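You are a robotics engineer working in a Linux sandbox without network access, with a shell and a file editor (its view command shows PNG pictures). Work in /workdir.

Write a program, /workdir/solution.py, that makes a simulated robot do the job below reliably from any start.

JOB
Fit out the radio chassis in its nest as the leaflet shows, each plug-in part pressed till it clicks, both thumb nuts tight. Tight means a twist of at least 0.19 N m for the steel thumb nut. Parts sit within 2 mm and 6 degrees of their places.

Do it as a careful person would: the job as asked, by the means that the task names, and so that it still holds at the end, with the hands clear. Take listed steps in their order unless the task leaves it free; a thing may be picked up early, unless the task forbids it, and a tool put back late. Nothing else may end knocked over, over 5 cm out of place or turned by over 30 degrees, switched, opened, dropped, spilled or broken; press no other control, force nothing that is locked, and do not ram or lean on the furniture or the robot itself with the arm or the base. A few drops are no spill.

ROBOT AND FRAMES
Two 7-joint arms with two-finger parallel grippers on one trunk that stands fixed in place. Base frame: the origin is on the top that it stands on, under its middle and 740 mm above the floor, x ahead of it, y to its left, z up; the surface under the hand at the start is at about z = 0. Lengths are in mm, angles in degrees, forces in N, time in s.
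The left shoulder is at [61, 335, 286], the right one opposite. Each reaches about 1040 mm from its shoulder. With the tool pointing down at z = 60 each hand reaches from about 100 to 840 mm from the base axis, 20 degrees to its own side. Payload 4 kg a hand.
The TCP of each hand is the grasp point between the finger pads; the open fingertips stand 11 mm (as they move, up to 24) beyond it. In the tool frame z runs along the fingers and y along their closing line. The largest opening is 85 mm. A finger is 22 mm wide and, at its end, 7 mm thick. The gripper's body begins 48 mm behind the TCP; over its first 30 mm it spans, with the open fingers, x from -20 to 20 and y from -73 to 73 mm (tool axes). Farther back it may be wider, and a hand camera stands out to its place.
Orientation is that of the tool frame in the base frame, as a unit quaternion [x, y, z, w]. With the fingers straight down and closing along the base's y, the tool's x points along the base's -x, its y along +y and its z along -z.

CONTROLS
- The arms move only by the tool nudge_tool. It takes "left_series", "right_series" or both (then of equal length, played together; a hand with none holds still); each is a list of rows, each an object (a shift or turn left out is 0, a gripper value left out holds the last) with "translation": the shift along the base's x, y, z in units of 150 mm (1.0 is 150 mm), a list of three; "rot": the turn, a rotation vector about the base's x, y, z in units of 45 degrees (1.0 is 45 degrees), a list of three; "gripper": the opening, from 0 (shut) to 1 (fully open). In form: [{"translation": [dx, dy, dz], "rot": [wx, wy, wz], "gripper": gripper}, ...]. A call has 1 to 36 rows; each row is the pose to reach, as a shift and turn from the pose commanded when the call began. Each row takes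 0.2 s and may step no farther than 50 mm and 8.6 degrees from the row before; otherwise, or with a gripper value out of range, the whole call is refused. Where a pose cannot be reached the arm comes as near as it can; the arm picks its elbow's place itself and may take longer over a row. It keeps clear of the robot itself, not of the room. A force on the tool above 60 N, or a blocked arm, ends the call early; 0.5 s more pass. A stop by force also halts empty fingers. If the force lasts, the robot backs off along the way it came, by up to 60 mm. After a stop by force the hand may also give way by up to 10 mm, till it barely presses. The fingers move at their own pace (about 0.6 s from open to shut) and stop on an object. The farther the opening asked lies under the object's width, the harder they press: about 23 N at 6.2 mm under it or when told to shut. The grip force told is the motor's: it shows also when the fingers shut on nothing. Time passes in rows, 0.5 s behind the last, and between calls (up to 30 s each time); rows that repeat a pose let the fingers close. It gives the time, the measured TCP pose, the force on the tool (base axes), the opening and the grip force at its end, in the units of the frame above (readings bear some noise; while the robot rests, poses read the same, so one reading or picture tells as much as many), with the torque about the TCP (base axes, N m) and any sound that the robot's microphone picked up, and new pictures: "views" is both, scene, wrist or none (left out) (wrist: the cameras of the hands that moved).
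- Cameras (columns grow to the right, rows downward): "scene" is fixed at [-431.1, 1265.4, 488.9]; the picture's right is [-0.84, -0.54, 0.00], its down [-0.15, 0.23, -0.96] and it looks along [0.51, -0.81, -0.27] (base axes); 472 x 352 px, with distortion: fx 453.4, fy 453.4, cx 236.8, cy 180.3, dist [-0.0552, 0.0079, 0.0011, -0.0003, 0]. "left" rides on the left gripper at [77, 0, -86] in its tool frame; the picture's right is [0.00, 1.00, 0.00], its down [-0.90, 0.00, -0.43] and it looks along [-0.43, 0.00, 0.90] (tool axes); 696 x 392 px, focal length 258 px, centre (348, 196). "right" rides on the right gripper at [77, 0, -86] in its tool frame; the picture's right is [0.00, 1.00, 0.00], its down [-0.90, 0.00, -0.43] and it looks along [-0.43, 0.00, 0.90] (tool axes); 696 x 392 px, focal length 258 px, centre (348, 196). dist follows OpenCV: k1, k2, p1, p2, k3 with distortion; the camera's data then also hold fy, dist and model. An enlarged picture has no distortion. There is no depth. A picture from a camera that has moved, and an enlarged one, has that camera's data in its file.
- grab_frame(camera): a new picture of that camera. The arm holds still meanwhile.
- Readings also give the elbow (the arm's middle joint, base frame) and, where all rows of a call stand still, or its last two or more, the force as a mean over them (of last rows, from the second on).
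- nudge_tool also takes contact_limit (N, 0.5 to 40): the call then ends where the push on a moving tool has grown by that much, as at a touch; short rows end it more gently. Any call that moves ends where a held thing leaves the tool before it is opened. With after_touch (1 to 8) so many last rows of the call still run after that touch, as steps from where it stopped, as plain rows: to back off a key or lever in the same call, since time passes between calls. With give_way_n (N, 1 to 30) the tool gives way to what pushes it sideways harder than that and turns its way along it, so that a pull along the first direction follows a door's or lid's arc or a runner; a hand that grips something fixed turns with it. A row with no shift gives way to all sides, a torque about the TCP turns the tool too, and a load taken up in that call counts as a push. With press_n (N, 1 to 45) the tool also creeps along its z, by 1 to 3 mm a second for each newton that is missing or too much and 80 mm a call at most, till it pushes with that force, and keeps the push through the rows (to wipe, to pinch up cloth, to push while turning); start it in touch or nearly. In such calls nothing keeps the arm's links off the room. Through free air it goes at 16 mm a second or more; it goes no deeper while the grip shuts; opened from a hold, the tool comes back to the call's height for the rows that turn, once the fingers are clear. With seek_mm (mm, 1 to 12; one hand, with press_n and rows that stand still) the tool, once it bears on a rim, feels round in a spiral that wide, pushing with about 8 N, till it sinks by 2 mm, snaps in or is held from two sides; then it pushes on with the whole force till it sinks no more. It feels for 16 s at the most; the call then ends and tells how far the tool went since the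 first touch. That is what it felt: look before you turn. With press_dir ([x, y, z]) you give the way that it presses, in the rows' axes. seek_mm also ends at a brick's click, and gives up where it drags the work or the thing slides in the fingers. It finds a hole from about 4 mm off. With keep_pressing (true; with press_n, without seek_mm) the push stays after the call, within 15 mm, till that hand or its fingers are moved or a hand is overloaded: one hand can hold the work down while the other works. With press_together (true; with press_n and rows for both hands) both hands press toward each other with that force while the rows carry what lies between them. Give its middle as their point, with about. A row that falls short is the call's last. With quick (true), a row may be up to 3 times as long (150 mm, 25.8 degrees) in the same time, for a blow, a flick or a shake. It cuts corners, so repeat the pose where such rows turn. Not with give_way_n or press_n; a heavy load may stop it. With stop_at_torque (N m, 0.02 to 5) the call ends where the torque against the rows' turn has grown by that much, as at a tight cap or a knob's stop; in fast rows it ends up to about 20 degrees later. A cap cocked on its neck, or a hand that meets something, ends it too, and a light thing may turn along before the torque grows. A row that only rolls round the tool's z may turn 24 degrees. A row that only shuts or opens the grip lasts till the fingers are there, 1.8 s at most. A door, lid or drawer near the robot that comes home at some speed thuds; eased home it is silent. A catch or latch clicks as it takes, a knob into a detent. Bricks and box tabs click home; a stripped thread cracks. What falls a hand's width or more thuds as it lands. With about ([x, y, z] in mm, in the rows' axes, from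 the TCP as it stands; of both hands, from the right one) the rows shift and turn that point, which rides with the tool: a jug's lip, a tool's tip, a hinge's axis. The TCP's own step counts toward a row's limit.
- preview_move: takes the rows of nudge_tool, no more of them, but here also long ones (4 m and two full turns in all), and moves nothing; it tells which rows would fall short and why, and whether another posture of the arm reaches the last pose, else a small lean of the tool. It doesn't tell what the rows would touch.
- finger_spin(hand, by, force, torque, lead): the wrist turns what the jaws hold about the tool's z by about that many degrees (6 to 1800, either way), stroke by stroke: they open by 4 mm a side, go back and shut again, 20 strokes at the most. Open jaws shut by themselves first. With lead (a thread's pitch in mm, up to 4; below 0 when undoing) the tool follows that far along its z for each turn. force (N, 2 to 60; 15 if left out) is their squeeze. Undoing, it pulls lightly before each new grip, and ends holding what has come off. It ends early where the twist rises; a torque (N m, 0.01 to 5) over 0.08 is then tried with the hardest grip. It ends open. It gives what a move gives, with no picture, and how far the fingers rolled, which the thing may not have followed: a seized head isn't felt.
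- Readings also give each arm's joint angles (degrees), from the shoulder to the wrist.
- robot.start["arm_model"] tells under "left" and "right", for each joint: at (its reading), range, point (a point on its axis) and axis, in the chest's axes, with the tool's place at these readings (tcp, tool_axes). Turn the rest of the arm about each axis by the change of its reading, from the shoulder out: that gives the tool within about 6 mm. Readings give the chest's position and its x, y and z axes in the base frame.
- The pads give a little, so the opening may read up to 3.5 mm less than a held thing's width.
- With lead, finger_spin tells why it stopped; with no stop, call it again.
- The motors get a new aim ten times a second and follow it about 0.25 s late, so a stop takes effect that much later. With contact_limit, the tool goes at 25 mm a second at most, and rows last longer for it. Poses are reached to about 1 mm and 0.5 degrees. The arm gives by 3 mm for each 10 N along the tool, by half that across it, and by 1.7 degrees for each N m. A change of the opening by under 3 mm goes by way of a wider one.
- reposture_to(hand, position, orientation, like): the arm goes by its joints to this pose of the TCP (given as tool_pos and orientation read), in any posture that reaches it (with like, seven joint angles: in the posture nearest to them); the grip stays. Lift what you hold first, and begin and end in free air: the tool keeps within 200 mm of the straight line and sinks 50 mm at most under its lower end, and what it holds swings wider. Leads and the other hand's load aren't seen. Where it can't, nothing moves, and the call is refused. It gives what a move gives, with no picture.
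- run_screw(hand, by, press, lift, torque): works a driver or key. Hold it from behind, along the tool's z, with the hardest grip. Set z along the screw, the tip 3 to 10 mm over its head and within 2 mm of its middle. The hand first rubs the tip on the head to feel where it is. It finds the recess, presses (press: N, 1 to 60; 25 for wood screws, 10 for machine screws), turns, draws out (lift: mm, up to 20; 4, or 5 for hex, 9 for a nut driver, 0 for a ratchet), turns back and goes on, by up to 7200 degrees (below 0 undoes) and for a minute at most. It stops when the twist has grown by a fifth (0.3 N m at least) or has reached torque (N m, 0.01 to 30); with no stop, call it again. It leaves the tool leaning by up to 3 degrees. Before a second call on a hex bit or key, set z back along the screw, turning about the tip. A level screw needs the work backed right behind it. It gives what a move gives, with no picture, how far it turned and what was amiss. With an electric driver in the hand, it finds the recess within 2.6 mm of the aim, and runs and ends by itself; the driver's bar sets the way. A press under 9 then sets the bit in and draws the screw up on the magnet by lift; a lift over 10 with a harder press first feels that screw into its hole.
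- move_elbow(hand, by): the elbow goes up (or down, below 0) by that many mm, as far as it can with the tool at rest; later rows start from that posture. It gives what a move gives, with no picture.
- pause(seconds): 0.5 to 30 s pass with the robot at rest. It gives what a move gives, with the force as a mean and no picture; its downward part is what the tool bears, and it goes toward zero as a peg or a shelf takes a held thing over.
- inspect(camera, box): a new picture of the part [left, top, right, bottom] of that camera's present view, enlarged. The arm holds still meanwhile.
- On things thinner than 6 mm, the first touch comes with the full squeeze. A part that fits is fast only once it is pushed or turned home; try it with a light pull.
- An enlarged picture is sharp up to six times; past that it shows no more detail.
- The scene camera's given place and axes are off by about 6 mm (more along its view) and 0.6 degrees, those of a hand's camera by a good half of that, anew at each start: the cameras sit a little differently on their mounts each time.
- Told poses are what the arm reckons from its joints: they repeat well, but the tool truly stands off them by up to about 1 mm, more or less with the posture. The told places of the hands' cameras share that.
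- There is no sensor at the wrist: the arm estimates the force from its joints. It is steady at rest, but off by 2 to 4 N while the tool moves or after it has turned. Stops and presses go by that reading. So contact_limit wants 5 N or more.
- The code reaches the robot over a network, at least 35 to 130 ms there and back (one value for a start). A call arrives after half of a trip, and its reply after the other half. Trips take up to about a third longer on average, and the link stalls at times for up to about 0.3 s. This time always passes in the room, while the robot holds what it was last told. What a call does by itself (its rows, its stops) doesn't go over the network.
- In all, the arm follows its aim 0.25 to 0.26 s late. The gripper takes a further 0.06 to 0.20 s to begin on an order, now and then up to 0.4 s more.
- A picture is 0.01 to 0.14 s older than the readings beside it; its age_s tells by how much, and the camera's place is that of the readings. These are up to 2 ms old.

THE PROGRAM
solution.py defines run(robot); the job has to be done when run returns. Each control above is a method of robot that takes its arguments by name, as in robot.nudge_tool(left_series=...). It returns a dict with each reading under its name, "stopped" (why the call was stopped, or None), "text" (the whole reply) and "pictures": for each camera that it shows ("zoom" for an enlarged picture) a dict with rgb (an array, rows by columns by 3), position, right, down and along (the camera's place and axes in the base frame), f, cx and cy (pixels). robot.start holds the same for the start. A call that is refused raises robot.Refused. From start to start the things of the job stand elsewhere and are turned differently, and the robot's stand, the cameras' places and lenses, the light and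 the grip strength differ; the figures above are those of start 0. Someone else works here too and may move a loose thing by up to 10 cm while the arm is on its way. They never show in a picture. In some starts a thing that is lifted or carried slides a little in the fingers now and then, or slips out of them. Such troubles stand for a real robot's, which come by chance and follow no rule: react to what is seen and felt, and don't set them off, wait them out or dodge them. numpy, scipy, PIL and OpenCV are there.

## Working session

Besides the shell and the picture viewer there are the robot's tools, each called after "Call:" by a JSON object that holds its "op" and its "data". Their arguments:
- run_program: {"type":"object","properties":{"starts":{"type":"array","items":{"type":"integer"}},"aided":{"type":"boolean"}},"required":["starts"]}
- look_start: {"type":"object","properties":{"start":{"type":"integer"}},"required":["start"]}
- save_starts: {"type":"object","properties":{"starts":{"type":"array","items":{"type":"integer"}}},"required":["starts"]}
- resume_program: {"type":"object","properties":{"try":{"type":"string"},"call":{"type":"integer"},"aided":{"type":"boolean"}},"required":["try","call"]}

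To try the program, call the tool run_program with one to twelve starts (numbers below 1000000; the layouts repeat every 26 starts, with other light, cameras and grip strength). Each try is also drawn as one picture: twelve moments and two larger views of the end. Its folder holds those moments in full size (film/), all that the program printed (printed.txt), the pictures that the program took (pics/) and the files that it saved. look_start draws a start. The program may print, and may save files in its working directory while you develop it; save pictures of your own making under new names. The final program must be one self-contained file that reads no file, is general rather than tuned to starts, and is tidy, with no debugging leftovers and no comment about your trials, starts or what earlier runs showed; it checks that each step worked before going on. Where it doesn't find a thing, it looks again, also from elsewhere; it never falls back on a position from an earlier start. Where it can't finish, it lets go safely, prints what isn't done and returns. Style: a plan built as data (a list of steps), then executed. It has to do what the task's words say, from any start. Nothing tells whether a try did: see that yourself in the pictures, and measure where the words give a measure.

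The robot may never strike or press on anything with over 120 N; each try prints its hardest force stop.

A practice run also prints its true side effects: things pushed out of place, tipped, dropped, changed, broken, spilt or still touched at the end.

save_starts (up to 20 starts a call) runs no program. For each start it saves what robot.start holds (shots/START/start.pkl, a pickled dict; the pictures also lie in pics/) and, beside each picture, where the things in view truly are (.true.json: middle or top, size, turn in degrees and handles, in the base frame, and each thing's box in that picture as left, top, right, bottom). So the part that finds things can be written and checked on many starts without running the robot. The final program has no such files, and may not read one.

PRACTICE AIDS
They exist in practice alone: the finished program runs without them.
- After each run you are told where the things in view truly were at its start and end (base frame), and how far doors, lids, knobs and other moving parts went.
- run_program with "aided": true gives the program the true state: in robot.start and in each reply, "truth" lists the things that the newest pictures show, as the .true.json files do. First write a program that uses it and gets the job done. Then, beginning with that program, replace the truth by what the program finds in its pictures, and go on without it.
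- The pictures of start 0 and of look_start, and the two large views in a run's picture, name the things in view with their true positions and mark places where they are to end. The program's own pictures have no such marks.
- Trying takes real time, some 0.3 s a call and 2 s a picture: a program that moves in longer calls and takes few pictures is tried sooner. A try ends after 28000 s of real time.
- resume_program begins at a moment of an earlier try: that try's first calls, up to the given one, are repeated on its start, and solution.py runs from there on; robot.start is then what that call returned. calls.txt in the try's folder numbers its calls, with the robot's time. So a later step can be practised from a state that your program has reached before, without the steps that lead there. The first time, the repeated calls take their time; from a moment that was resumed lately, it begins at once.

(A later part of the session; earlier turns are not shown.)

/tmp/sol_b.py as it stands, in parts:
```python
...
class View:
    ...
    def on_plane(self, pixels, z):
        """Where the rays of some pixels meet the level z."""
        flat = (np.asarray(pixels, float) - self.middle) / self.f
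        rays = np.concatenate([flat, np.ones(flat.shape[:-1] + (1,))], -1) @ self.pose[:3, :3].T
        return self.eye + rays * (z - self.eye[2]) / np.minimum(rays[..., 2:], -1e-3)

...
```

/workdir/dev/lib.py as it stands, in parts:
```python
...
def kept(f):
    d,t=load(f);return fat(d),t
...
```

Call:
{"op": "run_program", "data": {"starts": [182,183,184,185,186,187,188,189,190,191,192,193], "aided": true}}

```text
start 182: the program ran to its end; ended at 567 s after 278 calls; force stops 0; side effects: none; picture: runs/031_start182/film.png
truly, at the start (base frame, mm): green main board middle [275.0, 349.0, 24.0], turned -14.0 degrees; white spacer middle [429.0, 195.0, 16.0], turned 52.0 degrees; white spacer middle [427.0, 317.0, 16.0], turned -9.0 degrees; hold-down bridge middle [365.0, -30.0, 8.0], turned 12.0 degrees; brown power connector middle [482.0, 457.0, 12.0], turned 123.0 degrees; grey speaker connector middle [577.0, 477.0, 12.0], turned 27.0 degrees; yellow phone connector middle [325.0, 542.0, 12.0], turned -85.0 degrees; silver tuner middle [163.0, 17.0, 15.0], turned 127.0 degrees; blue wireless module middle [280.0, 36.0, 15.0], turned -54.0 degrees; gold shield can middle [144.0, -346.0, 8.0], turned 122.0 degrees; orange relay middle [175.0, -109.0, 11.0], turned 96.0 degrees; orange relay middle [499.0, -301.0, 11.0], turned -111.0 degrees; red blade fuse middle [481.0, -195.0, 10.0], turned 114.0 degrees; green blade fuse middle [181.0, -296.0, 10.0], turned 53.0 degrees; steel thumb nut middle [442.0, 89.0, 9.0], turned -176.0 degrees; steel thumb nut middle [485.0, -72.0, 9.0], turned -1.0 degrees
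truly, at the end (base frame, mm): green main board middle [293.0, 160.0, 32.0], turned -90.0 degrees; white spacer middle [429.0, 195.0, 16.0], turned 52.0 degrees; white spacer middle [427.0, 317.0, 16.0], turned -9.0 degrees; hold-down bridge middle [365.0, -30.0, 8.0], turned 12.0 degrees; brown power connector middle [342.0, 206.0, 34.0], turned 90.0 degrees; grey speaker connector middle [343.0, 158.0, 34.0], turned 89.0 degrees; yellow phone connector middle [269.0, 216.0, 34.0], turned -90.0 degrees; silver tuner middle [319.0, 98.0, 37.0], turned 90.0 degrees; blue wireless module middle [274.0, 160.0, 37.0], turned -90.0 degrees; black heat sink middle [84.0, 65.0, 13.0], turned 137.0 degrees; gold shield can middle [144.0, -346.0, 8.0], turned 122.0 degrees; orange relay middle [175.0, -109.0, 11.0], turned 96.0 degrees; orange relay middle [499.0, -301.0, 11.0], turned -111.0 degrees; green blade fuse middle [181.0, -296.0, 10.0], turned 53.0 degrees; steel thumb nut middle [442.0, 89.0, 9.0], turned -176.0 degrees; steel thumb nut middle [485.0, -72.0, 9.0], turned -1.0 degrees
robot time 567.4 real 759 cpu 69

start 183: the program ran to its end; ended at 548 s after 262 calls; force stops 0; side effects: none; picture: runs/031_start183/film.png
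truly, at the start (base frame, mm): green main board middle [292.0, 382.0, 24.0], turned -90.0 degrees; white spacer middle [398.0, 206.0, 16.0], turned -45.0 degrees; white spacer middle [142.0, 315.0, 16.0], turned 118.0 degrees; hold-down bridge middle [355.0, -6.0, 8.0], turned 57.0 degrees; brown power connector middle [438.0, 514.0, 12.0], turned 165.0 degrees; grey speaker connector middle [155.0, 674.0, 12.0], turned 178.0 degrees; yellow phone connector middle [316.0, 543.0, 12.0], turned -50.0 degrees; silver tuner middle [400.0, -349.0, 15.0], turned 82.0 degrees; blue wireless module middle [547.0, -40.0, 15.0], turned 113.0 degrees; black heat sink middle [526.0, -181.0, 13.0], turned 53.0 degrees; gold shield can middle [456.0, -59.0, 8.0], turned -85.0 degrees; orange relay middle [253.0, -148.0, 11.0], turned 19.0 degrees; orange relay middle [385.0, -255.0, 11.0], turned -78.0 degrees; red blade fuse middle [184.0, 11.0, 10.0], turned 52.0 degrees; green blade fuse middle [247.0, -86.0, 10.0], turned 30.0 degrees; steel thumb nut middle [150.0, -333.0, 9.0], turned -135.0 degrees
truly, at the end (base frame, mm): green main board middle [291.0, 161.0, 32.0], turned -90.0 degrees; white spacer middle [142.0, 315.0, 16.0], turned 118.0 degrees; hold-down bridge middle [355.0, -6.0, 8.0], turned 57.0 degrees; brown power connector middle [341.0, 207.0, 34.0], turned 90.0 degrees; grey speaker connector middle [341.0, 158.0, 34.0], turned 90.0 degrees; yellow phone connector middle [341.0, 114.0, 34.0], turned -90.0 degrees; silver tuner middle [312.0, 207.0, 33.0], turned 95.0 degrees; blue wireless module middle [270.0, 120.0, 32.0], turned 91.0 degrees; black heat sink middle [526.0, -181.0, 13.0], turned 53.0 degrees; gold shield can middle [319.0, 144.0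, 33.0], turned -86.0 degrees; orange relay middle [253.0, -148.0, 11.0], turned 19.0 degrees; orange relay middle [385.0, -255.0, 11.0], turned -78.0 degrees; red blade fuse middle [184.0, 11.0, 10.0], turned 52.0 degrees; green blade fuse middle [247.0, -86.0, 10.0], turned 30.0 degrees; steel thumb nut middle [150.0, -333.0, 9.0], turned -135.0 degrees; steel thumb nut middle [393.0, -170.0, 9.0], turned -5.0 degrees
robot time 547.9 real 727 cpu 61

start 184: the program ran to its end; ended at 591 s after 291 calls; force stops 0; side effects: none; picture: runs/031_start184/film.png
truly, at the start (base frame, mm): green main board middle [292.0, 382.0, 24.0], turned -90.0 degrees; white spacer middle [366.0, 507.0, 16.0], turned -83.0 degrees; white spacer middle [248.0, 523.0, 16.0], turned 107.0 degrees; hold-down bridge middle [389.0, -57.0, 8.0], turned -3.0 degrees; brown power connector middle [184.0, 479.0, 12.0], turned 9.0 degrees; grey speaker connector middle [145.0, 567.0, 12.0], turned 116.0 degrees; yellow phone connector middle [400.0, 470.0, 12.0], turned 179.0 degrees; silver tuner middle [161.0, 117.0, 15.0], turned -145.0 degrees; blue wireless module middle [318.0, -152.0, 15.0], turned -135.0 degrees; black heat sink middle [518.0, -115.0, 13.0], turned -134.0 degrees; gold shield can middle [80.0, 103.0, 8.0], turned 102.0 degrees; orange relay middle [391.0, -261.0, 11.0], turned -89.0 degrees; orange relay middle [216.0, -100.0, 11.0], turned -1.0 degrees; red blade fuse middle [442.0, 57.0, 10.0], turned 165.0 degrees; green blade fuse middle [471.0, -331.0, 10.0], turned -62.0 degrees; steel thumb nut middle [430.0, 150.0, 9.0], turned -73.0 degrees
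truly, at the end (base frame, mm): green main board middle [292.0, 160.0, 32.0], turned -90.0 degrees; white spacer middle [366.0, 507.0, 16.0], turned -83.0 degrees; white spacer middle [248.0, 523.0, 16.0], turned 107.0 degrees; hold-down bridge middle [389.0, -57.0, 8.0], turned -3.0 degrees; brown power connector middle [342.0, 206.0, 34.0], turned -90.0 degrees; grey speaker connector middle [342.0, 158.0, 34.0], turned 89.0 degrees; yellow phone connector middle [342.0, 114.0, 34.0], turned 90.0 degrees; silver tuner middle [292.0, 194.0, 37.0], turned -90.0 degrees; blue wireless module middle [292.0, 123.0, 37.0], turned -90.0 degrees; black heat sink middle [252.0, 125.0, 42.0], turned -90.0 degrees; gold shield can middle [221.0, 302.0, 13.0], turned -2.0 degrees; orange relay middle [391.0, -261.0, 11.0], turned -89.0 degrees; orange relay middle [216.0, -100.0, 11.0], turned -1.0 degrees; steel thumb nut middle [430.0, 150.0, 9.0], turned -73.0 degrees; steel thumb nut middle [120.0, -26.0, 9.0], turned 76.0 degrees; leaflet middle [606.0, 189.0, 133.0], turned -96.0 degrees
robot time 591.2 real 804 cpu 71

start 185: the program ran to its end; ended at 569 s after 282 calls; force stops 0; side effects: none; picture: runs/031_start185/film.png
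truly, at the start (base frame, mm): green main board middle [292.0, 354.0, 24.0], turned 170.0 degrees; white spacer middle [481.0, 475.0, 16.0], turned 169.0 degrees; hold-down bridge middle [288.0, -385.0, 8.0], turned -168.0 degrees; brown power connector middle [99.0, 443.0, 12.0], turned -93.0 degrees; grey speaker connector middle [243.0, 570.0, 12.0], turned 74.0 degrees; yellow phone connector middle [157.0, 341.0, 12.0], turned -3.0 degrees; silver tuner middle [411.0, -6.0, 15.0], turned 92.0 degrees; blue wireless module middle [325.0, -201.0, 15.0], turned -123.0 degrees; black heat sink middle [371.0, -136.0, 13.0], turned -140.0 degrees; gold shield can middle [372.0, 90.0, 8.0], turned 33.0 degrees; orange relay middle [263.0, -92.0, 11.0], turned -174.0 degrees; red blade fuse middle [225.0, -109.0, 10.0], turned -5.0 degrees; steel thumb nut middle [152.0, -207.0, 9.0], turned 33.0 degrees; steel thumb nut middle [296.0, -135.0, 9.0], turned 127.0 degrees; leaflet middle [558.0, 179.0, 133.0], turned -86.0 degrees
truly, at the end (base frame, mm): green main board middle [242.0, 110.0, 32.0], turned -90.0 degrees; white spacer middle [140.0, 264.0, 16.0], turned 170.0 degrees; white spacer middle [481.0, 475.0, 16.0], turned 169.0 degrees; hold-down bridge middle [288.0, -385.0, 8.0], turned -168.0 degrees; brown power connector middle [292.0, 156.0, 34.0], turned 89.0 degrees; grey speaker connector middle [292.0, 108.0, 34.0], turned -91.0 degrees; yellow phone connector middle [292.0, 64.0, 34.0], turned -91.0 degrees; blue wireless module middle [242.0, 73.0, 37.0], turned -91.0 degrees; black heat sink middle [195.0, 167.0, 35.0], turned -90.0 degrees; gold shield can middle [195.0, 125.0, 30.0], turned 89.0 degrees; orange relay middle [189.0,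 -6.0, 8.0], turned 114.0 degrees; orange relay middle [66.0, -32.0, 11.0], turned 85.0 degrees; red blade fuse middle [225.0, -109.0, 10.0], turned -5.0 degrees; green blade fuse middle [112.0, -3.0, 3.0], turned 141.0 degrees; steel thumb nut middle [152.0, -207.0, 9.0], turned 33.0 degrees; steel thumb nut middle [296.0, -135.0, 9.0], turned 127.0 degrees
robot time 568.9 real 795 cpu 64

start 186: the program ran to its end; ended at 915 s after 414 calls; force stops 0; side effects: none; picture: runs/031_start186/film.png
truly, at the start (base frame, mm): green main board middle [222.0, 71.0, 24.0], turned 93.0 degrees; white spacer middle [63.0, 200.0, 16.0], turned 66.0 degrees; white spacer middle [327.0, 102.0, 16.0], turned 164.0 degrees; hold-down bridge middle [341.0, -87.0, 8.0], turned -95.0 degrees; brown power connector middle [70.0, 108.0, 12.0], turned -120.0 degrees; grey speaker connector middle [231.0, 391.0, 12.0], turned 152.0 degrees; yellow phone connector middle [73.0, 254.0, 12.0], turned -69.0 degrees; silver tuner middle [338.0, -211.0, 15.0], turned -120.0 degrees; black heat sink middle [344.0, -448.0, 13.0], turned 138.0 degrees; gold shield can middle [287.0, -308.0, 8.0], turned -32.0 degrees; orange relay middle [-39.0, -257.0, 11.0], turned 12.0 degrees; orange relay middle [211.0, -293.0, 11.0], turned 82.0 degrees; green blade fuse middle [278.0, -345.0, 10.0], turned -25.0 degrees; steel thumb nut middle [220.0, -341.0, 9.0], turned -41.0 degrees; steel thumb nut middle [402.0, -426.0, 9.0], turned -123.0 degrees; leaflet middle [504.0, -142.0, 133.0], turned -94.0 degrees
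truly, at the end (base frame, mm): green main board middle [192.0, -140.0, 32.0], turned -90.0 degrees; white spacer middle [63.0, 200.0, 16.0], turned 66.0 degrees; hold-down bridge middle [341.0, -87.0, 8.0], turned -95.0 degrees; brown power connector middle [242.0, -94.0, 34.0], turned -90.0 degrees; grey speaker connector middle [242.0, -142.0, 34.0], turned 90.0 degrees; yellow phone connector middle [242.0, -186.0, 34.0], turned 90.0 degrees; silver tuner middle [192.0, -106.0, 37.0], turned -90.0 degrees; blue wireless module middle [192.0, -177.0, 37.0], turned -90.0 degrees; black heat sink middle [145.0, -84.0, 35.0], turned -90.0 degrees; gold shield can middle [145.0, -126.0, 30.0], turned -90.0 degrees; orange relay middle [223.0, -107.0, 33.0], turned -90.0 degrees; orange relay middle [145.0, -156.0, 33.0], turned 90.0 degrees; red blade fuse middle [168.0, -333.0, 10.0], turned -54.0 degrees; green blade fuse middle [225.0, -201.0, 32.0], turned 90.0 degrees; steel thumb nut middle [220.0, -341.0, 9.0], turned -41.0 degrees; steel thumb nut middle [402.0, -426.0, 9.0], turned -123.0 degrees
robot time 915.1 real 1076 cpu 95

start 187: the program ran to its end; ended at 982 s after 471 calls; force stops 0; side effects: none; picture: runs/031_start187/film.png
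truly, at the start (base frame, mm): green main board middle [242.0, 332.0, 24.0], turned -90.0 degrees; white spacer middle [384.0, 474.0, 16.0], turned -126.0 degrees; white spacer middle [-15.0, 391.0, 16.0], turned 105.0 degrees; hold-down bridge middle [298.0, -162.0, 8.0], turned 100.0 degrees; brown power connector middle [268.0, 480.0, 12.0], turned -158.0 degrees; grey speaker connector middle [380.0, 130.0, 12.0], turned 156.0 degrees; yellow phone connector middle [367.0, 363.0, 12.0], turned 169.0 degrees; silver tuner middle [300.0, -332.0, 15.0], turned -94.0 degrees; blue wireless module middle [62.0, 98.0, 15.0], turned 58.0 degrees; black heat sink middle [482.0, -193.0, 13.0], turned 105.0 degrees; orange relay middle [127.0, -287.0, 11.0], turned 153.0 degrees; orange relay middle [226.0, -169.0, 11.0], turned -17.0 degrees; red blade fuse middle [237.0, -81.0, 10.0], turned -180.0 degrees; green blade fuse middle [163.0, -75.0, 10.0], turned -166.0 degrees; steel thumb nut middle [36.0, -101.0, 9.0], turned -56.0 degrees; steel thumb nut middle [407.0, 23.0, 9.0], turned 132.0 degrees
truly, at the end (base frame, mm): green main board middle [242.0, 110.0, 32.0], turned -90.0 degrees; white spacer middle [245.0, 105.0, 60.0], turned -112.0 degrees; white spacer middle [-15.0, 391.0, 16.0], turned 105.0 degrees; hold-down bridge middle [298.0, -162.0, 8.0], turned 100.0 degrees; brown power connector middle [292.0, 156.0, 34.0], turned 90.0 degrees; grey speaker connector middle [292.0, 108.0, 34.0], turned 90.0 degrees; yellow phone connector middle [292.0, 64.0, 34.0], turned 90.0 degrees; silver tuner middle [242.0, 144.0, 37.0], turned -90.0 degrees; blue wireless module middle [242.0, 73.0, 37.0], turned 90.0 degrees; black heat sink middle [195.0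, 166.0, 35.0], turned -90.0 degrees; gold shield can middle [195.0, 124.0, 30.0], turned 90.0 degrees; orange relay middle [195.0, 70.0, 33.0], turned 179.0 degrees; orange relay middle [195.0, 94.0, 33.0], turned -1.0 degrees; red blade fuse middle [201.0, -69.0, 3.0], turned -179.0 degrees; green blade fuse middle [271.0, 150.0, 32.0], turned -90.0 degrees; steel thumb nut middle [36.0, -101.0, 9.0], turned -56.0 degrees
robot time 981.8 real 1123 cpu 107

start 188: the program ran to its end; ended at 1170 s after 557 calls; force stops 0; side effects: none; picture: runs/031_start188/film.png
truly, at the start (base frame, mm): green main board middle [362.0, 646.0, 12.0], turned -129.0 degrees; white spacer middle [440.0, 471.0, 16.0], turned -136.0 degrees; hold-down bridge middle [211.0, -338.0, 8.0], turned -19.0 degrees; brown power connector middle [165.0, 587.0, 12.0], turned -142.0 degrees; grey speaker connector middle [428.0, 346.0, 12.0], turned 108.0 degrees; yellow phone connector middle [508.0, 423.0, 12.0], turned 81.0 degrees; silver tuner middle [325.0, -161.0, 15.0], turned -170.0 degrees; blue wireless module middle [138.0, -145.0, 15.0], turned -31.0 degrees; black heat sink middle [427.0, 100.0, 13.0], turned 113.0 degrees; gold shield can middle [446.0, 242.0, 8.0], turned -50.0 degrees; orange relay middle [238.0, -8.0, 11.0], turned -130.0 degrees; orange relay middle [390.0, -129.0, 11.0], turned -151.0 degrees; red blade fuse middle [334.0, 3.0, 10.0], turned 146.0 degrees; steel thumb nut middle [381.0, -50.0, 9.0], turned -121.0 degrees; leaflet middle [613.0, 169.0, 133.0], turned -95.0 degrees
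truly, at the end (base frame, mm): green main board middle [292.0, 159.0, 32.0], turned -90.0 degrees; white spacer middle [271.0, 113.0, 38.0], turned -173.0 degrees; white spacer middle [412.0, 207.0, 6.0], turned -85.0 degrees; hold-down bridge middle [211.0, -338.0, 8.0], turned -19.0 degrees; brown power connector middle [342.0, 205.0, 34.0], turned -91.0 degrees; grey speaker connector middle [342.0, 157.0, 34.0], turned 89.0 degrees; yellow phone connector middle [342.0, 113.0, 34.0], turned 90.0 degrees; silver tuner middle [292.0, 193.0, 37.0], turned -90.0 degrees; blue wireless module middle [292.0, 122.0, 38.0], turned 89.0 degrees; black heat sink middle [245.0, 215.0, 35.0], turned 90.0 degrees; gold shield can middle [245.0, 173.0, 30.0], turned -89.0 degrees; orange relay middle [245.0, 143.0, 33.0], turned -90.0 degrees; orange relay middle [245.0, 119.0, 33.0], turned -90.0 degrees; red blade fuse middle [236.0, 92.0, 31.0], turned 90.0 degrees; green blade fuse middle [262.0, 92.0, 31.0], turned 89.0 degrees; steel thumb nut middle [381.0, -50.0, 9.0], turned -121.0 degrees
robot time 1170.3 real 1255 cpu 135

start 189: the program ran to its end; ended at 855 s after 425 calls; force stops 0; side effects: none; picture: runs/031_start189/film.png
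truly, at the start (base frame, mm): green main board middle [364.0, 358.0, 22.0], turned -7.0 degrees; white spacer middle [445.0, 462.0, 16.0], turned -33.0 degrees; white spacer middle [392.0, 643.0, 16.0], turned -116.0 degrees; hold-down bridge middle [358.0, 14.0, 8.0], turned 4.0 degrees; brown power connector middle [200.0, 554.0, 12.0], turned -69.0 degrees; grey speaker connector middle [132.0, 488.0, 12.0], turned 153.0 degrees; yellow phone connector middle [161.0, 345.0, 12.0], turned -160.0 degrees; silver tuner middle [451.0, -321.0, 15.0], turned -43.0 degrees; blue wireless module middle [328.0, -335.0, 15.0], turned 37.0 degrees; black heat sink middle [433.0, -128.0, 13.0], turned -78.0 degrees; gold shield can middle [342.0, -101.0, 8.0], turned -34.0 degrees; orange relay middle [462.0, -47.0, 11.0], turned 12.0 degrees; orange relay middle [383.0, -275.0, 11.0], turned 50.0 degrees; green blade fuse middle [288.0, -194.0, 10.0], turned 114.0 degrees; leaflet middle [616.0, 272.0, 133.0], turned -89.0 degrees
truly, at the end (base frame, mm): green main board middle [292.0, 160.0, 32.0], turned -90.0 degrees; white spacer middle [292.0, 232.0, 38.0], turned -65.0 degrees; white spacer middle [294.0, 201.0, 59.0], turned 84.0 degrees; hold-down bridge middle [363.0, -39.0, 8.0], turned 6.0 degrees; brown power connector middle [342.0, 206.0, 34.0], turned -91.0 degrees; grey speaker connector middle [342.0, 158.0, 34.0], turned -90.0 degrees; yellow phone connector middle [342.0, 114.0, 34.0], turned 89.0 degrees; silver tuner middle [292.0, 194.0, 37.0], turned 90.0 degrees; blue wireless module middle [292.0, 123.0, 37.0], turned 89.0 degrees; black heat sink middle [245.0, 217.0, 35.0], turned -90.0 degrees; gold shield can middle [245.0, 175.0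, 30.0], turned 90.0 degrees; orange relay middle [245.0, 145.0, 33.0], turned 90.0 degrees; orange relay middle [245.0, 121.0, 33.0], turned 89.0 degrees; red blade fuse middle [236.0, 94.0, 31.0], turned 90.0 degrees; green blade fuse middle [262.0, 93.0, 31.0], turned 90.0 degrees; steel thumb nut middle [266.0, 162.0, 32.0], turned 107.0 degrees
robot time 855.1 real 1055 cpu 80

start 190: the program ran to its end; ended at 1648 s after 729 calls; force stops 0; side effects: none; picture: runs/031_start190/film.png
truly, at the start (base frame, mm): green main board middle [201.0, 486.0, 19.0], turned 0.0 degrees; white spacer middle [409.0, 516.0, 16.0], turned 146.0 degrees; white spacer middle [415.0, 309.0, 16.0], turned 144.0 degrees; hold-down bridge middle [351.0, -171.0, 8.0], turned 99.0 degrees; brown power connector middle [218.0, 690.0, 12.0], turned -161.0 degrees; grey speaker connector middle [464.0, 305.0, 12.0], turned 33.0 degrees; yellow phone connector middle [473.0, 468.0, 12.0], turned -46.0 degrees; silver tuner middle [201.0, -280.0, 15.0], turned 84.0 degrees; blue wireless module middle [268.0, -347.0, 15.0], turned -176.0 degrees; black heat sink middle [432.0, -154.0, 13.0], turned 141.0 degrees; gold shield can middle [382.0, -32.0, 8.0], turned 125.0 degrees; orange relay middle [385.0, 12.0, 11.0], turned -130.0 degrees; orange relay middle [281.0, -183.0, 11.0], turned -109.0 degrees; green blade fuse middle [523.0, -234.0, 10.0], turned -160.0 degrees; steel thumb nut middle [427.0, 40.0, 9.0], turned 89.0 degrees; leaflet middle [599.0, 190.0, 133.0], turned -90.0 degrees
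truly, at the end (base frame, mm): green main board middle [292.0, 160.0, 32.0], turned -90.0 degrees; white spacer middle [409.0, 516.0, 16.0], turned 146.0 degrees; white spacer middle [415.0, 309.0, 16.0], turned 144.0 degrees; hold-down bridge middle [351.0, -171.0, 8.0], turned 99.0 degrees; brown power connector middle [342.0, 206.0, 34.0], turned 90.0 degrees; grey speaker connector middle [342.0, 158.0, 34.0], turned 90.0 degrees; yellow phone connector middle [342.0, 114.0, 34.0], turned -90.0 degrees; silver tuner middle [292.0, 194.0, 37.0], turned 90.0 degrees; blue wireless module middle [292.0, 123.0, 37.0], turned -90.0 degrees; black heat sink middle [245.0, 216.0, 35.0], turned -89.0 degrees; gold shield can middle [245.0, 174.0, 30.0], turned -89.0 degrees; orange relay middle [245.0, 144.0, 33.0], turned -90.0 degrees; orange relay middle [245.0, 120.0, 33.0], turned -90.0 degrees; red blade fuse middle [425.0, 150.0, 3.0], turned -126.0 degrees; green blade fuse middle [262.0, 93.0, 31.0], turned -90.0 degrees; steel thumb nut middle [139.0, -186.0, 9.0], turned -103.0 degrees
CRASH Failure('the red blade fuse has been moved')
robot time 1648.3 real 1665 cpu 204

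start 191: the program ran to its end; ended at 682 s after 377 calls; force stops 0; side effects: none; picture: runs/031_start191/film.png
truly, at the start (base frame, mm): green main board middle [206.0, 48.0, 23.0], turned 2.0 degrees; white spacer middle [-42.0, 175.0, 16.0], turned -62.0 degrees; white spacer middle [14.0, 109.0, 16.0], turned 57.0 degrees; hold-down bridge middle [225.0, -294.0, 8.0], turned -150.0 degrees; brown power connector middle [343.0, 294.0, 12.0], turned 95.0 degrees; yellow phone connector middle [185.0, 373.0, 12.0], turned 101.0 degrees; silver tuner middle [16.0, -195.0, 15.0], turned -70.0 degrees; blue wireless module middle [216.0, -386.0, 15.0], turned -68.0 degrees; black heat sink middle [325.0, -550.0, 13.0], turned -90.0 degrees; gold shield can middle [144.0, -407.0, 8.0], turned -17.0 degrees; orange relay middle [324.0, -217.0, 11.0], turned 25.0 degrees; orange relay middle [335.0, -275.0, 11.0], turned 35.0 degrees; red blade fuse middle [268.0, -402.0, 10.0], turned -99.0 degrees; steel thumb nut middle [454.0, -482.0, 9.0], turned -62.0 degrees; steel thumb nut middle [201.0, -497.0, 9.0], turned -63.0 degrees; leaflet middle [490.0, -181.0, 133.0], turned -97.0 degrees
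truly, at the end (base frame, mm): green main board middle [192.0, -139.0, 32.0], turned -90.0 degrees; white spacer middle [-42.0, 175.0, 16.0], turned -62.0 degrees; white spacer middle [14.0, 109.0, 16.0], turned 57.0 degrees; hold-down bridge middle [225.0, -294.0, 8.0], turned -150.0 degrees; brown power connector middle [242.0, -94.0, 34.0], turned 90.0 degrees; grey speaker connector middle [242.0, -142.0, 34.0], turned -90.0 degrees; yellow phone connector middle [242.0, -186.0, 34.0], turned -90.0 degrees; silver tuner middle [192.0, -105.0, 37.0], turned 90.0 degrees; blue wireless module middle [192.0, -177.0, 37.0], turned -90.0 degrees; black heat sink middle [325.0, -550.0, 13.0], turned -90.0 degrees; orange relay middle [324.0, -217.0, 11.0], turned 25.0 degrees; orange relay middle [335.0, -275.0, 11.0], turned 35.0 degrees; red blade fuse middle [268.0, -402.0, 10.0], turned -99.0 degrees; steel thumb nut middle [454.0, -482.0, 9.0], turned -62.0 degrees; steel thumb nut middle [201.0, -497.0, 9.0], turned -63.0 degrees; leaflet middle [490.0, -181.0, 133.0], turned -97.0 degrees
CRASH Failure('the gold shield can is nowhere to be seen')
robot time 679.4 real 925 cpu 122

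start 192: the program ran to its end; ended at 303 s after 148 calls; force stops 0; side effects: none; picture: runs/031_start192/film.png
truly, at the start (base frame, mm): green main board middle [192.0, 232.0, 24.0], turned -90.0 degrees; white spacer middle [343.0, 315.0, 16.0], turned -72.0 degrees; hold-down bridge middle [269.0, -248.0, 8.0], turned 97.0 degrees; brown power connector middle [288.0, 255.0, 12.0], turned 93.0 degrees; grey speaker connector middle [337.0, 253.0, 12.0], turned -147.0 degrees; yellow phone connector middle [175.0, 342.0, 12.0], turned 26.0 degrees; silver tuner middle [263.0, -119.0, 15.0], turned -125.0 degrees; blue wireless module middle [489.0, -321.0, 15.0], turned -154.0 degrees; gold shield can middle [-17.0, -409.0, 8.0], turned 162.0 degrees; orange relay middle [30.0, -252.0, 11.0], turned -122.0 degrees; orange relay middle [340.0, -210.0, 11.0], turned 142.0 degrees; leaflet middle [513.0, 30.0, 133.0], turned -94.0 degrees
truly, at the end (base frame, mm): green main board middle [68.0, 41.0, 26.0], turned -90.0 degrees; white spacer middle [343.0, 315.0, 16.0], turned -72.0 degrees; hold-down bridge middle [269.0, -248.0, 8.0], turned 97.0 degrees; brown power connector middle [288.0, 255.0, 12.0], turned 93.0 degrees; grey speaker connector middle [337.0, 253.0, 12.0], turned -147.0 degrees; yellow phone connector middle [175.0, 342.0, 12.0], turned 26.0 degrees; silver tuner middle [263.0, -119.0, 15.0], turned -125.0 degrees; blue wireless module middle [489.0, -321.0, 15.0], turned -154.0 degrees; black heat sink middle [124.0, -191.0, 13.0], turned -27.0 degrees; gold shield can middle [-17.0, -409.0, 8.0], turned 162.0 degrees; orange relay middle [30.0, -252.0, 11.0], turned -122.0 degrees; orange relay middle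 [340.0, -210.0, 11.0], turned 142.0 degrees; green blade fuse middle [6.0, -74.0, 10.0], turned 88.0 degrees; steel thumb nut middle [133.0, -252.0, 9.0], turned 133.0 degrees; leaflet middle [513.0, 30.0, 133.0], turned -94.0 degrees
robot time 303.0 real 458 cpu 61

start 193: the program ran to its end; ended at 415 s after 190 calls; force stops 0; side effects: none; picture: runs/031_start193/film.png
truly, at the start (base frame, mm): green main board middle [162.0, 530.0, 12.0], turned -177.0 degrees; white spacer middle [524.0, 359.0, 16.0], turned 18.0 degrees; white spacer middle [357.0, 626.0, 16.0], turned -7.0 degrees; hold-down bridge middle [385.0, -37.0, 8.0], turned 17.0 degrees; brown power connector middle [539.0, 520.0, 12.0], turned -118.0 degrees; grey speaker connector middle [502.0, 400.0, 12.0], turned -49.0 degrees; yellow phone connector middle [295.0, 546.0, 12.0], turned -15.0 degrees; silver tuner middle [445.0, -99.0, 15.0], turned 3.0 degrees; blue wireless module middle [369.0, -152.0, 15.0], turned 171.0 degrees; black heat sink middle [556.0, -185.0, 13.0], turned -5.0 degrees; gold shield can middle [245.0, -143.0, 8.0], turned -58.0 degrees; orange relay middle [473.0, -212.0, 11.0], turned -154.0 degrees; red blade fuse middle [401.0, -266.0, 10.0], turned -8.0 degrees; green blade fuse middle [271.0, 9.0, 10.0], turned 58.0 degrees; steel thumb nut middle [310.0, -182.0, 9.0], turned -106.0 degrees; leaflet middle [622.0, 78.0, 133.0], turned -88.0 degrees
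truly, at the end (base frame, mm): green main board middle [293.0, 160.0, 32.0], turned -90.0 degrees; white spacer middle [524.0, 359.0, 16.0], turned 18.0 degrees; white spacer middle [357.0, 626.0, 16.0], turned -7.0 degrees; hold-down bridge middle [385.0, -37.0, 8.0], turned 17.0 degrees; brown power connector middle [322.0, 214.0, 34.0], turned -90.0 degrees; grey speaker connector middle [220.0, 136.0, 33.0], turned 140.0 degrees; yellow phone connector middle [271.0, 167.0, 37.0], turned 30.0 degrees; silver tuner middle [445.0, -99.0, 15.0], turned 3.0 degrees; blue wireless module middle [369.0, -152.0, 15.0], turned 171.0 degrees; black heat sink middle [556.0, -185.0, 13.0], turned -5.0 degrees; red blade fuse middle [401.0, -266.0, 10.0], turned -8.0 degrees; green blade fuse middle [271.0, 9.0, 10.0], turned 58.0 degrees; steel thumb nut middle [310.0, -182.0, 9.0], turned -106.0 degrees; leaflet middle [622.0, 78.0, 133.0], turned -88.0 degrees
robot time 414.9 real 564 cpu 53
```

```bash
cd /workdir && grep "STEP\|TROUBLE\|hover\|examine\|DROPPED\|likes\|set down" runs/031_start190/log.txt | grep -v kept | grep -A40 -m1 "STEP red" | cut -c1-200 | head -30; echo; grep "STEP\|TROUBLE\|hover\|examine\|DROPPED\|TRUE\|skip" runs/031_start191/log.txt | grep -v kept | tail -8 | cut -c1-200; grep -h "TRUE" runs/031*/log.txt | sed 's/.*name.: //' | cut -c1-170
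```

```text
[867 #416] STEP red blade fuse into its socket right pitch 20 20 cost 33 final False [104.65  12.32   0.  ] [0. 0. 1.]
[874 #419] hover red blade fuse 0.8527615190130603 1.0 [-0.46  0.73  0.  ] 0.30264462659055635
[896 #429] set down 0.08206445383139993
[899 #431] STEP red blade fuse into its socket right pitch 0 0 cost 3 final True [429.96 168.92   0.  ] [0. 0. 1.]
[905 #434] hover red blade fuse 0.9580113835282164 1.0 [1.51 2.37 0.  ] 0.21268825890289766
[914 #439] TROUBLE the red blade fuse slipped out of the fingers
[966 #463] likes [(([0., 1., 0.]), (0.68), (0.8470009)), (([0., 1., 0.]), (0.67), (0.26127067)), (([0., 1., 0.]), (0.68), (-0.13743298)), (([0., 1., 0.]), (0.68), (0.13190481))]
[966 #463] examine red blade fuse 4 views 0.675362662314338 (([0., 1., 0.]), ([425.88, 150.54,   2.5 ])) was [0. 1. 0.] [426.83 150.92   2.5 ]
[966 #463] STEP red blade fuse into its socket right pitch 0 0 cost 39 final False [418.22 156.17   2.5 ] [0. 1. 0.]
[981 #468] hover red blade fuse 0.5195620409276321 0.6666666666666666 [13.07  2.18  0.  ] 89.37156488324554
[981 #468] TROUBLE the red blade fuse has been moved
[1027 #486] likes [(([0., 1., 0.]), (0.65), (0.28646234)), (([0., 1., 0.]), (0.65), (-0.13393037)), (([0., 1., 0.]), (0.65), (0.15243533)), (([0., 1., 0.]), (0.65), (0.88422894))]
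[1027 #486] examine red blade fuse 4 views 0.6501241277231131 (([0., 1., 0.]), ([425.71, 150.73,   2.5 ])) was [0. 1. 0.] [425.75 150.63   2.5 ]
[1027 #486] STEP red blade fuse into its socket right pitch 0 0 cost 39 final False [418.06 156.36   2.5 ] [0. 1. 0.]
[1042 #491] hover red blade fuse 0.5164128444546503 0.6666666666666666 [13.11  1.93  0.  ] 89.37825347645884
[1042 #491] TROUBLE the red blade fuse has been moved
[1087 #509] likes [(([0., 1., 0.]), (0.65), (0.28261703)), (([0., 1., 0.]), (0.65), (-0.13811068)), (([0., 1., 0.]), (0.65), (0.1384899)), (([0., 1., 0.]), (0.65), (0.85843277))]
[1087 #509] examine red blade fuse 4 views 0.6486141490134022 (([0., 1., 0.]), ([426.02, 150.63,   2.5 ])) was [0. 1. 0.] [425.62 150.58   2.5 ]
[1087 #509] STEP red blade fuse into its socket right pitch 0 0 cost 39 final False [418.39 156.3    2.5 ] [0. 1. 0.]
[1102 #514] hover red blade fuse 0.5127656761805047 0.6666666666666666 [12.66  1.82  0.  ] 89.10745745846133
[1102 #514] TROUBLE the red blade fuse has been moved
[1147 #532] likes [(([0., 1., 0.]), (0.71), (0.28217036)), (([0., 1., 0.]), (0.71), (-0.13649625)), (([0., 1., 0.]), (0.71), (0.15094322)), (([0., 1., 0.]), (0.71), (0.8828032))]
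[1147 #532] examine red blade fuse 4 views 0.709402449728765 (([0., 1., 0.]), ([425.84, 150.81,   2.5 ])) was [0. 1. 0.] [425.5  150.41   2.5 ]
[1147 #532] STEP red blade fuse into its socket right pitch 0 0 cost 39 final False [418.18 156.44   2.5 ] [0. 1. 0.]
[1163 #537] hover red blade fuse 0.5139517408132425 0.6666666666666666 [13.22  1.94  0.  ] 89.42323721647465
[1163 #537] TROUBLE the red blade fuse has been moved
[1208 #555] likes [(([0., 1., 0.]), (0.66), (0.2831922)), (([0., 1., 0.]), (0.66), (-0.12808576)), (([0., 1., 0.]), (0.66), (0.15677357)), (([0., 1., 0.]), (0.66), (0.88606346))]
[1208 #555] examine red blade fuse 4 views 0.6593178240092963 (([0., 1., 0.]), ([425.9 , 150.69,   2.5 ])) was [0. 1. 0.] [425.85 150.67   2.5 ]
[1208 #555] STEP red blade fuse into its socket right pitch 0 0 cost 39 final False [418.24 156.31   2.5 ] [0. 1. 0.]
[1223 #560] hover red blade fuse 0.5216362279819289 0.6666666666666666 [12.99  1.85  0.  ] 89.44132227463582

[300 #146] hover yellow phone connector 0.8129409833746246 0.8765432098765432 [-1.44  0.36  0.  ] 0.28068801897108014
[330 #161] STEP silver tuner into its socket left pitch 0 0 cost 7 final True [  17.32 -193.68    0.  ] [0. 0. 1.]
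[352 #168] hover silver tuner 0.7924427115506312 1.0 [-0.87 -0.57  0.  ] 0.16640488996577604
[378 #181] STEP blue wireless module into its socket left pitch 8 8 cost 8 final True [ 216.85 -384.43    0.  ] [0. 0. 1.]
[386 #185] hover blue wireless module 0.9253000530777195 1.0 [-0.87 -2.05  0.  ] 0.139213099125213
[410 #199] STEP gold shield can into its socket right pitch 30 30 cost 49 final False [ 145.23 -405.45    0.  ] [0. 0. 1.]
[415 #202] hover gold shield can 0.8055872705470901 0.9135802469135802 [-0.74 -1.77  0.  ] 0.05163051264841957
[422 #206] TROUBLE the gold shield can was not between the fingers
'yellow phone connector', 'centre': [269.0, 216.0, 34.0], 'size': [22.0, 14.0, 24.0], 'yaw': -90.0, 'tilt': 0, 'foot_top_z': [22.0, 46.0]} [-55.62 -23.33  34.  ]
'silver tuner', 'centre': [319.0, 98.0, 37.0], 'size': [42.0, 13.0, 30.0], 'yaw': 90.0, 'tilt': 0, 'foot_top_z': [22.0, 52.0]} [62.5 26.4 37. ]
'blue wireless module', 'centre': [274.0, 160.0, 37.0], 'size': [28.0, 13.0, 30.0], 'yaw': -90.0, 'tilt': 0, 'foot_top_z': [22.0, 52.0]} [  0.39 -18.45  37.  ]
'silver tuner', 'centre': [311.0, 206.0, 33.0], 'size': [42.0, 13.0, 30.0], 'yaw': 94.0, 'tilt': 71, 'foot_top_z': [22.0, 44.0]} [-44.78  18.53  33.  ]
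'blue wireless module', 'centre': [270.0, 120.0, 32.0], 'size': [28.0, 13.0, 30.0], 'yaw': 91.0, 'tilt': 74, 'foot_top_z': [22.0, 43.0]} [ 41.18 -22.54  32.  ]
'gold shield can', 'centre': [319.0, 144.0, 33.0], 'size': [26.0, 22.0, 16.0], 'yaw': -86.0, 'tilt': 90, 'foot_top_z': [22.0, 44.0]} [17.23 26.48 33.  ]
'gold shield can', 'centre': [221.0, 302.0, 13.0], 'size': [26.0, 22.0, 16.0], 'yaw': -2.0, 'tilt': 90, 'foot_top_z': [0.0, 26.0]} [-141.9  -71.7   13. ]
'black heat sink', 'centre': [252.0, 125.0, 42.0], 'size': [40.0, 20.0, 26.0], 'yaw': -90.0, 'tilt': 0, 'foot_top_z': [29.0, 55.0]} [ 34.93 -39.71  42.  ]
'orange relay', 'centre': [189.0, -6.0, 8.0], 'size': [15.0, 15.0, 22.0], 'yaw': 114.0, 'tilt': 90, 'foot_top_z': [0.0, 15.0]} [115.46 -51.81   8.  ]
'orange relay', 'centre': [223.0, -107.0, 33.0], 'size': [15.0, 15.0, 22.0], 'yaw': -90.0, 'tilt': 0, 'foot_top_z': [22.0, 44.0]} [-33.43  30.7   33.  ]
'green blade fuse', 'centre': [225.0, -201.0, 32.0], 'size': [19.0, 5.0, 19.0], 'yaw': 90.0, 'tilt': 0, 'foot_top_z': [22.0, 41.0]} [60.57 32.54 32.  ]
'green blade fuse', 'centre': [271.0, 150.0, 32.0], 'size': [19.0, 5.0, 19.0], 'yaw': -90.0, 'tilt': 0, 'foot_top_z': [22.0, 41.0]} [-40.17  28.52  32.  ]
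'red blade fuse', 'centre': [201.0, -69.0, 3.0], 'size': [19.0, 5.0, 19.0], 'yaw': -179.0, 'tilt': 90, 'foot_top_z': [0.0, 5.0]} [179.1  -40.62   3.  ]
'white spacer', 'centre': [245.0, 105.0, 60.0], 'size': [14.0, 14.0, 31.0], 'yaw': -112.0, 'tilt': 0, 'foot_top_z': [44.0, 75.0]} [ 4.93  2.7  60.  ]
'white spacer', 'centre': [412.0, 207.0, 6.0], 'size': [14.0, 14.0, 31.0], 'yaw': -85.0, 'tilt': 90, 'foot_top_z': [-3.0, 16.0]} [-48.1  120.12   6.  ]
'white spacer', 'centre': [271.0, 113.0, 38.0], 'size': [14.0, 14.0, 31.0], 'yaw': -173.0, 'tilt': 0, 'foot_top_z': [22.0, 53.0]} [ 47.4  -19.86  38.  ]
'white spacer', 'centre': [294.0, 201.0, 59.0], 'size': [14.0, 14.0, 31.0], 'yaw': 84.0, 'tilt': 90, 'foot_top_z': [49.0, 68.0]} [-41.52   1.82  59.  ]
'green main board', 'centre': [68.0, 41.0, 26.0], 'size': [166.0, 136.0, 24.0], 'yaw': -90.0, 'tilt': 12, 'foot_top_z': [0.0, 53.0]} [ -31.   -124.77   26.  ]
'brown power connector', 'centre': [322.0, 214.0, 34.0], 'size': [34.0, 14.0, 24.0], 'yaw': -90.0, 'tilt': 0, 'foot_top_z': [22.0, 46.0]} [-54.41  29.23  34.  ]
'grey speaker connector', 'centre': [220.0, 136.0, 33.0], 'size': [28.0, 14.0, 24.0], 'yaw': 140.0, 'tilt': 82, 'foot_top_z': [22.0, 44.0]} [ 23.8  -72.61  33.  ]
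'yellow phone connector', 'centre': [271.0, 167.0, 37.0], 'size': [22.0, 14.0, 24.0], 'yaw': 30.0, 'tilt': 14, 'foot_top_z': [22.0, 51.0]} [ -7.3  -21.67  37.  ]
```

```bash
cd /workdir && grep -A400 "STEP gold" runs/031_start191/log.txt | grep -v "kept\|^ " | cut -c1-130 | head -90
```

```text
[410 #199] STEP gold shield can into its socket right pitch 30 30 cost 49 final False [ 145.23 -405.45    0.  ] [0. 0. 1.]
[414 #200]       r repos [-26  28   0 131   6  50   4] -> [191.0, -420.0, 93.3] w 20.1 F [0.4, -0.2, -1.6] [-26  28   0 131   6  5
[415 #201]       r nudge [0 0 0] g=34 lim=None -> [191.0, -419.8, 93.1] w 34.0 F [0.2, 0.4, -1.7] 
[415 #202] hover gold shield can 0.8055872705470901 0.9135802469135802 [-0.74 -1.77  0.  ] 0.05163051264841957
[417 #203]       r nudge [-36.44   9.35 -43.  ] g=-1 lim=None -> [154.5, -410.0, 50.6] w 34.0 F [0.1, 0.2, -1.4] 
[419 #204]       r nudge [  0.   0. -22.] g=-1 lim=7 -> [154.1, -410.3, 28.3] w 34.0 F [0.9, 2.1, 0.5] 
[421 #205]       r nudge [0 0 0] g=0 lim=None -> [154.4, -410.7, 28.4] w 0.0 F [0.3, 3.1, -0.9] 
[422 #206]       r nudge [0 0 0] g=34 lim=None -> [154.4, -410.7, 28.4] w 34.0 F [0.3, 2.9, -0.8] 
[422 #206] TROUBLE the gold shield can was not between the fingers
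[424 #208]       l nudge [0. 0. 3.] g=-1 lim=None -> [191.9, -174.3, 136.4] w 18.8 F [-1.4, 0.2, -0.7] 
[427 #210]       r nudge [  0.     0.   106.55] g=-1 lim=None -> [154.5, -410.2, 134.9] w 34.0 F [0.1, 0.3, -1.5] 
[430 #211]       r repos [-40  -7   0 107   0  80   0] -> [260.1, -497.4, 339.8] w 34.0 F [0.3, -0.1, -2.1] [-39  -7   1 107   0  
[431 #214] identify [ 192.72 -559.93   10.  ] []
[431 #215] identify [   8.66 -438.12   10.  ] []
[431 #215] scan ['gold shi']
[435 #216]       r repos [-30  28   0  88   0  64   0] -> [476.4, -570.6, 209.4] w 34.0 F [0.4, 1.4, -1.1] [-30  28   0  88   0  6
[439 #217]       l repos [75 24  0 59  0 97 80] -> [184.2, -133.6, 400.7] w 18.8 F [-4.4, 2.5, -1.6] [75 23  1 60  0 97 80] 
[441 #218]       l repos [100  46   0  30   0 104  80] -> [-46.3, -270.3, 339.8] w 18.8 F [-6.7, 4.9, -0.7] [100  47  -1  30   1 1
[442 #221] identify [191.64  85.88  10.  ] [('hold-dow', (0.06)), ('steel th', (0.04)), ('white sp', (0.02))]
[442 #222] identify [ 187.89 -553.77   10.  ] []
[442 #222] scan ['gold shi']
[446 #223]       l repos [75 24  0 59  0 97 80] -> [184.6, -133.5, 400.8] w 18.8 F [-6.2, 2.9, -0.3] [76 23  2 60 -1 97 80] 
[450 #224]       l repos [ 0 24  0 59  0 97 80] -> [539.7, 330.9, 400.5] w 18.8 F [0.4, -1.5, -3.4] [ 0 24  0 60  0 97 80] 
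[452 #225]       r repos [  0  -7   0 107   0  80   0] -> [320.4, -330.2, 339.7] w 34.0 F [0.5, 0.3, -1.0] [  0  -7   0 107   0  8
[454 #228] identify [191.51  83.54  10.  ] [('hold-dow', (0.09)), ('steel th', (0.06)), ('white sp', (0.02))]
[454 #229] identify [ 196.   -557.25   10.  ] []
[454 #230] identify [  91.91 -445.99   10.  ] []
[454 #230] scan ['gold shi']
[460 #231]       r repos [-40  -7   0 107   0  80 -80] -> [259.7, -497.9, 339.4] w 34.0 F [-0.3, 2.7, -0.6] [-40  -7   0 107   0  
[462 #234] identify [ 190.99 -558.23   10.  ] []
[462 #235] identify [ -30.84 -309.66   10.  ] []
[462 #236] identify [ 609.65 -703.81   10.  ] [('white sp', (0.04))]
[462 #236] scan ['gold shi']
[468 #237]       r repos [ 60  10   0  90   0  81 -80] -> [250.9, -1.2, 340.1] w 34.0 F [0.4, -1.0, -2.3] [ 58  10  -2  90   0  81
[469 #240] identify [192.28  79.99  10.  ] [('hold-dow', (0.18)), ('steel th', (0.04)), ('white sp', (0.04))]
[469 #241] identify [ 78.62 202.46  10.  ] []
[469 #241] scan ['gold shi']
[474 #242]       l repos [ 20  -7   0 107   0  80  80] -> [304.2, 240.9, 340.2] w 18.8 F [-1.0, 0.7, -1.7] [ 19  -7  -1 107   0  8
[475 #245] identify [439.69 441.61  10.  ] []
[475 #245] scan ['gold shi']
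[482 #246]       r repos [-60  -7   0 107   0  80   0] -> [190.6, -555.8, 339.7] w 34.0 F [1.0, 0.7, -1.6] [-59  -7   1 107   0  8
[483 #249] identify [ 190.94 -560.04   10.  ] []
[483 #250] identify [ -25.5  -414.23   10.  ] []
[483 #250] scan ['gold shi']
[488 #251]       l repos [80 10  0 90  0 81 80] -> [125.2, -44.8, 340.2] w 18.8 F [-5.9, 4.5, 0.3] [78 10 -3 90  1 81 80] 
[489 #254] identify [190.29  83.24  10.  ] [('hold-dow', (0.13)), ('steel th', (0.04))]
[489 #255] identify [307.54 113.31  10.  ] []
[489 #256] identify [370.56 -59.46  10.  ] []
[489 #256] scan ['gold shi']
[496 #257]       r repos [-20  10   0  90   0  81 -80] -> [417.9, -460.9, 340.0] w 34.0 F [-0.4, 0.8, -0.1] [-20  10   0  90   0  
[496 #260] identify [ 194.19 -558.64   10.  ] [('white sp', (0.04))]
[496 #261] identify [ 340.58 -213.33   10.  ] []
[496 #261] scan ['gold shi']
[501 #262]       l repos [ 90 -13   0 132   0  60  80] -> [59.5, 150.1, 230.1] w 18.8 F [-8.1, 3.1, 0.0] [ 86 -13  -3 133  -1  60 
[503 #263]       l repos [120  -7   0 107   0  80  80] -> [-70.7, 104.4, 339.6] w 18.8 F [-9.3, 6.4, -0.3] [116  -6  -4 106   0  8
[504 #266] identify [169.67 124.93  10.  ] [('black he', (0.03))]
[504 #267] identify [162.74  32.76  10.  ] []
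[504 #268] identify [ 39.62 389.99  10.  ] []
[504 #268] scan ['gold shi']
[512 #269]       r repos [-20  -7   0 107   0  80   0] -> [304.6, -419.2, 339.7] w 34.0 F [0.0, 0.6, -1.0] [-22  -7  -1 107   0  8
[513 #272] identify [ 194.38 -558.85   10.  ] []
[513 #273] identify [  52.05 -450.49   10.  ] []
[513 #273] scan ['gold shi']
[516 #274]       r repos [-15  -7   0  96   0  91   0] -> [311.8, -397.9, 399.7] w 34.0 F [0.4, -0.4, -1.6] [-15  -7   0  96   0  
[521 #275]       r repos [ 60  46   0  30   0 104  80] -> [364.8, 198.0, 339.5] w 34.0 F [1.3, -0.6, -0.5] [ 59  46  -4  30   3 10
[522 #278] identify [192.07  87.51  10.  ] [('hold-dow', (0.06))]
[522 #279] identify [616.81 139.37  10.  ] []
[522 #279] scan ['gold shi']
[528 #280]       r repos [-20  10   0  90   0  81  80] -> [417.4, -460.8, 340.0] w 34.0 F [1.4, -0.1, -0.8] [-19  10   1  90   0  
[530 #283] identify [ 196.14 -560.72   10.  ] []
[530 #284] identify [ 407.55 -713.91   10.  ] []
[530 #285] identify [ 614.87 -703.9    10.  ] [('white sp', (0.06))]
[530 #285] scan ['gold shi']
[534 #286]       l repos [ 90 -13   0 132   0  60  80] -> [60.1, 150.1, 229.7] w 18.8 F [-7.7, 4.7, 0.4] [ 88 -13  -1 133   0  60 
[539 #287]       l repos [ 80  26   0  66   0  88 160] -> [146.0, -162.7, 339.6] w 18.8 F [-14.2, 8.6, -1.5] [ 81  26   2  66  -1 
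[540 #290] identify [   5.58 -333.6    10.  ] []
[540 #291] identify [ 172.72 -403.11   10.  ] []
[540 #292] identify [ 331.79 -312.19   10.  ] []
[540 #292] scan ['gold shi']
[544 #293]       l repos [ 60  10   0  90   0  81 160] -> [249.5, 1.6, 340.4] w 18.8 F [-13.4, 6.5, -0.1] [ 59   9  -1  90   0  81
[545 #296] identify [ 223.6  -292.65   10.  ] [('hold-dow', (0.77)), ('steel th', (0.03))]
[545 #297] identify [  -4.71 -350.13   10.  ] []
[545 #298] identify [ 328.23 -217.82   10.  ] [('orange r', (0.86))]
[545 #299] identify [ 270.74 -402.21   10.  ] [('red blad', (0.82))]
[545 #300] identify [ 357.67 -217.07   10.  ] []
[545 #301] identify [ 331.51 -264.62   10.  ] []
[545 #301] scan ['gold shi', 'black he', 'orange r', 'green bl', 'white sp', 'steel th']
[554 #302]       r repos [-60  -7   0 107   0  80 160] -> [190.1, -555.5, 339.3] w 34.0 F [-0.8, 0.2, -0.6] [-59  -7   1 107   0  
[555 #305] identify [ 192.82 -558.24   10.  ] []
[555 #306] identify [ 328.21 -550.15   10.  ] [('black he', (0.59))]
```

```bash
cd /workdir/dev && cat > c2.py <<'E'
from lib import *
ims=[]
for f in sorted(glob.glob('../runs/031_start191/0*_blob.pkl'))[28:]:
    (v,layer,res),t=kept(f)
    p=v.on_plane(np.argwhere(layer)[:,::-1].mean(0),10)
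    g=[x['centre'] for x in t if 'gold' in x['name']]
    if np.linalg.norm(p[:2]-[90,-420])<130 and len(ims)<8:
        print(f[-12:],p,g,[(k[:6],round(s,2)) for s,_,k in res if s>0.01])
        im=v.rgb[:,:,::-1].astype(np.uint8).copy(); im[v.hidden>0]//=2
        ims.append(cv2.resize(im,(330,int(330*im.shape[0]/im.shape[1])))[:260])
ims=[np.pad(i,((0,260-len(i)),(0,0),(0,0))) for i in ims]; ims+=[ims[0]*0]*(8-len(ims))
cv2.imwrite('../pics/m.png',np.vstack([np.hstack(ims[:4]),np.hstack(ims[4:8])]))
E
python3 c2.py
```

```text
042_blob.pkl [   8.95 -438.34   10.  ] [[72.0, -352.0, 8.0]] [('black ', np.float64(0.01))]
047_blob.pkl [  92.72 -445.61   10.  ] [[72.0, -352.0, 8.0]] [('black ', np.float64(0.02))]
055_blob.pkl [ -25.3  -414.55   10.  ] [[72.0, -352.0, 8.0]] []
065_blob.pkl [  52.78 -450.48   10.  ] [[72.0, -352.0, 8.0]] []
071_blob.pkl [   6.13 -332.65   10.  ] [[72.0, -352.0, 8.0]] []
072_blob.pkl [ 172.57 -402.39   10.  ] [[72.0, -352.0, 8.0]] []
075_blob.pkl [  -3.86 -348.65   10.  ] [[72.0, -352.0, 8.0]] []
084_blob.pkl [ 126.07 -518.71   10.  ] [[72.0, -352.0, 8.0]] [('green ', np.float64(0.87))]
```

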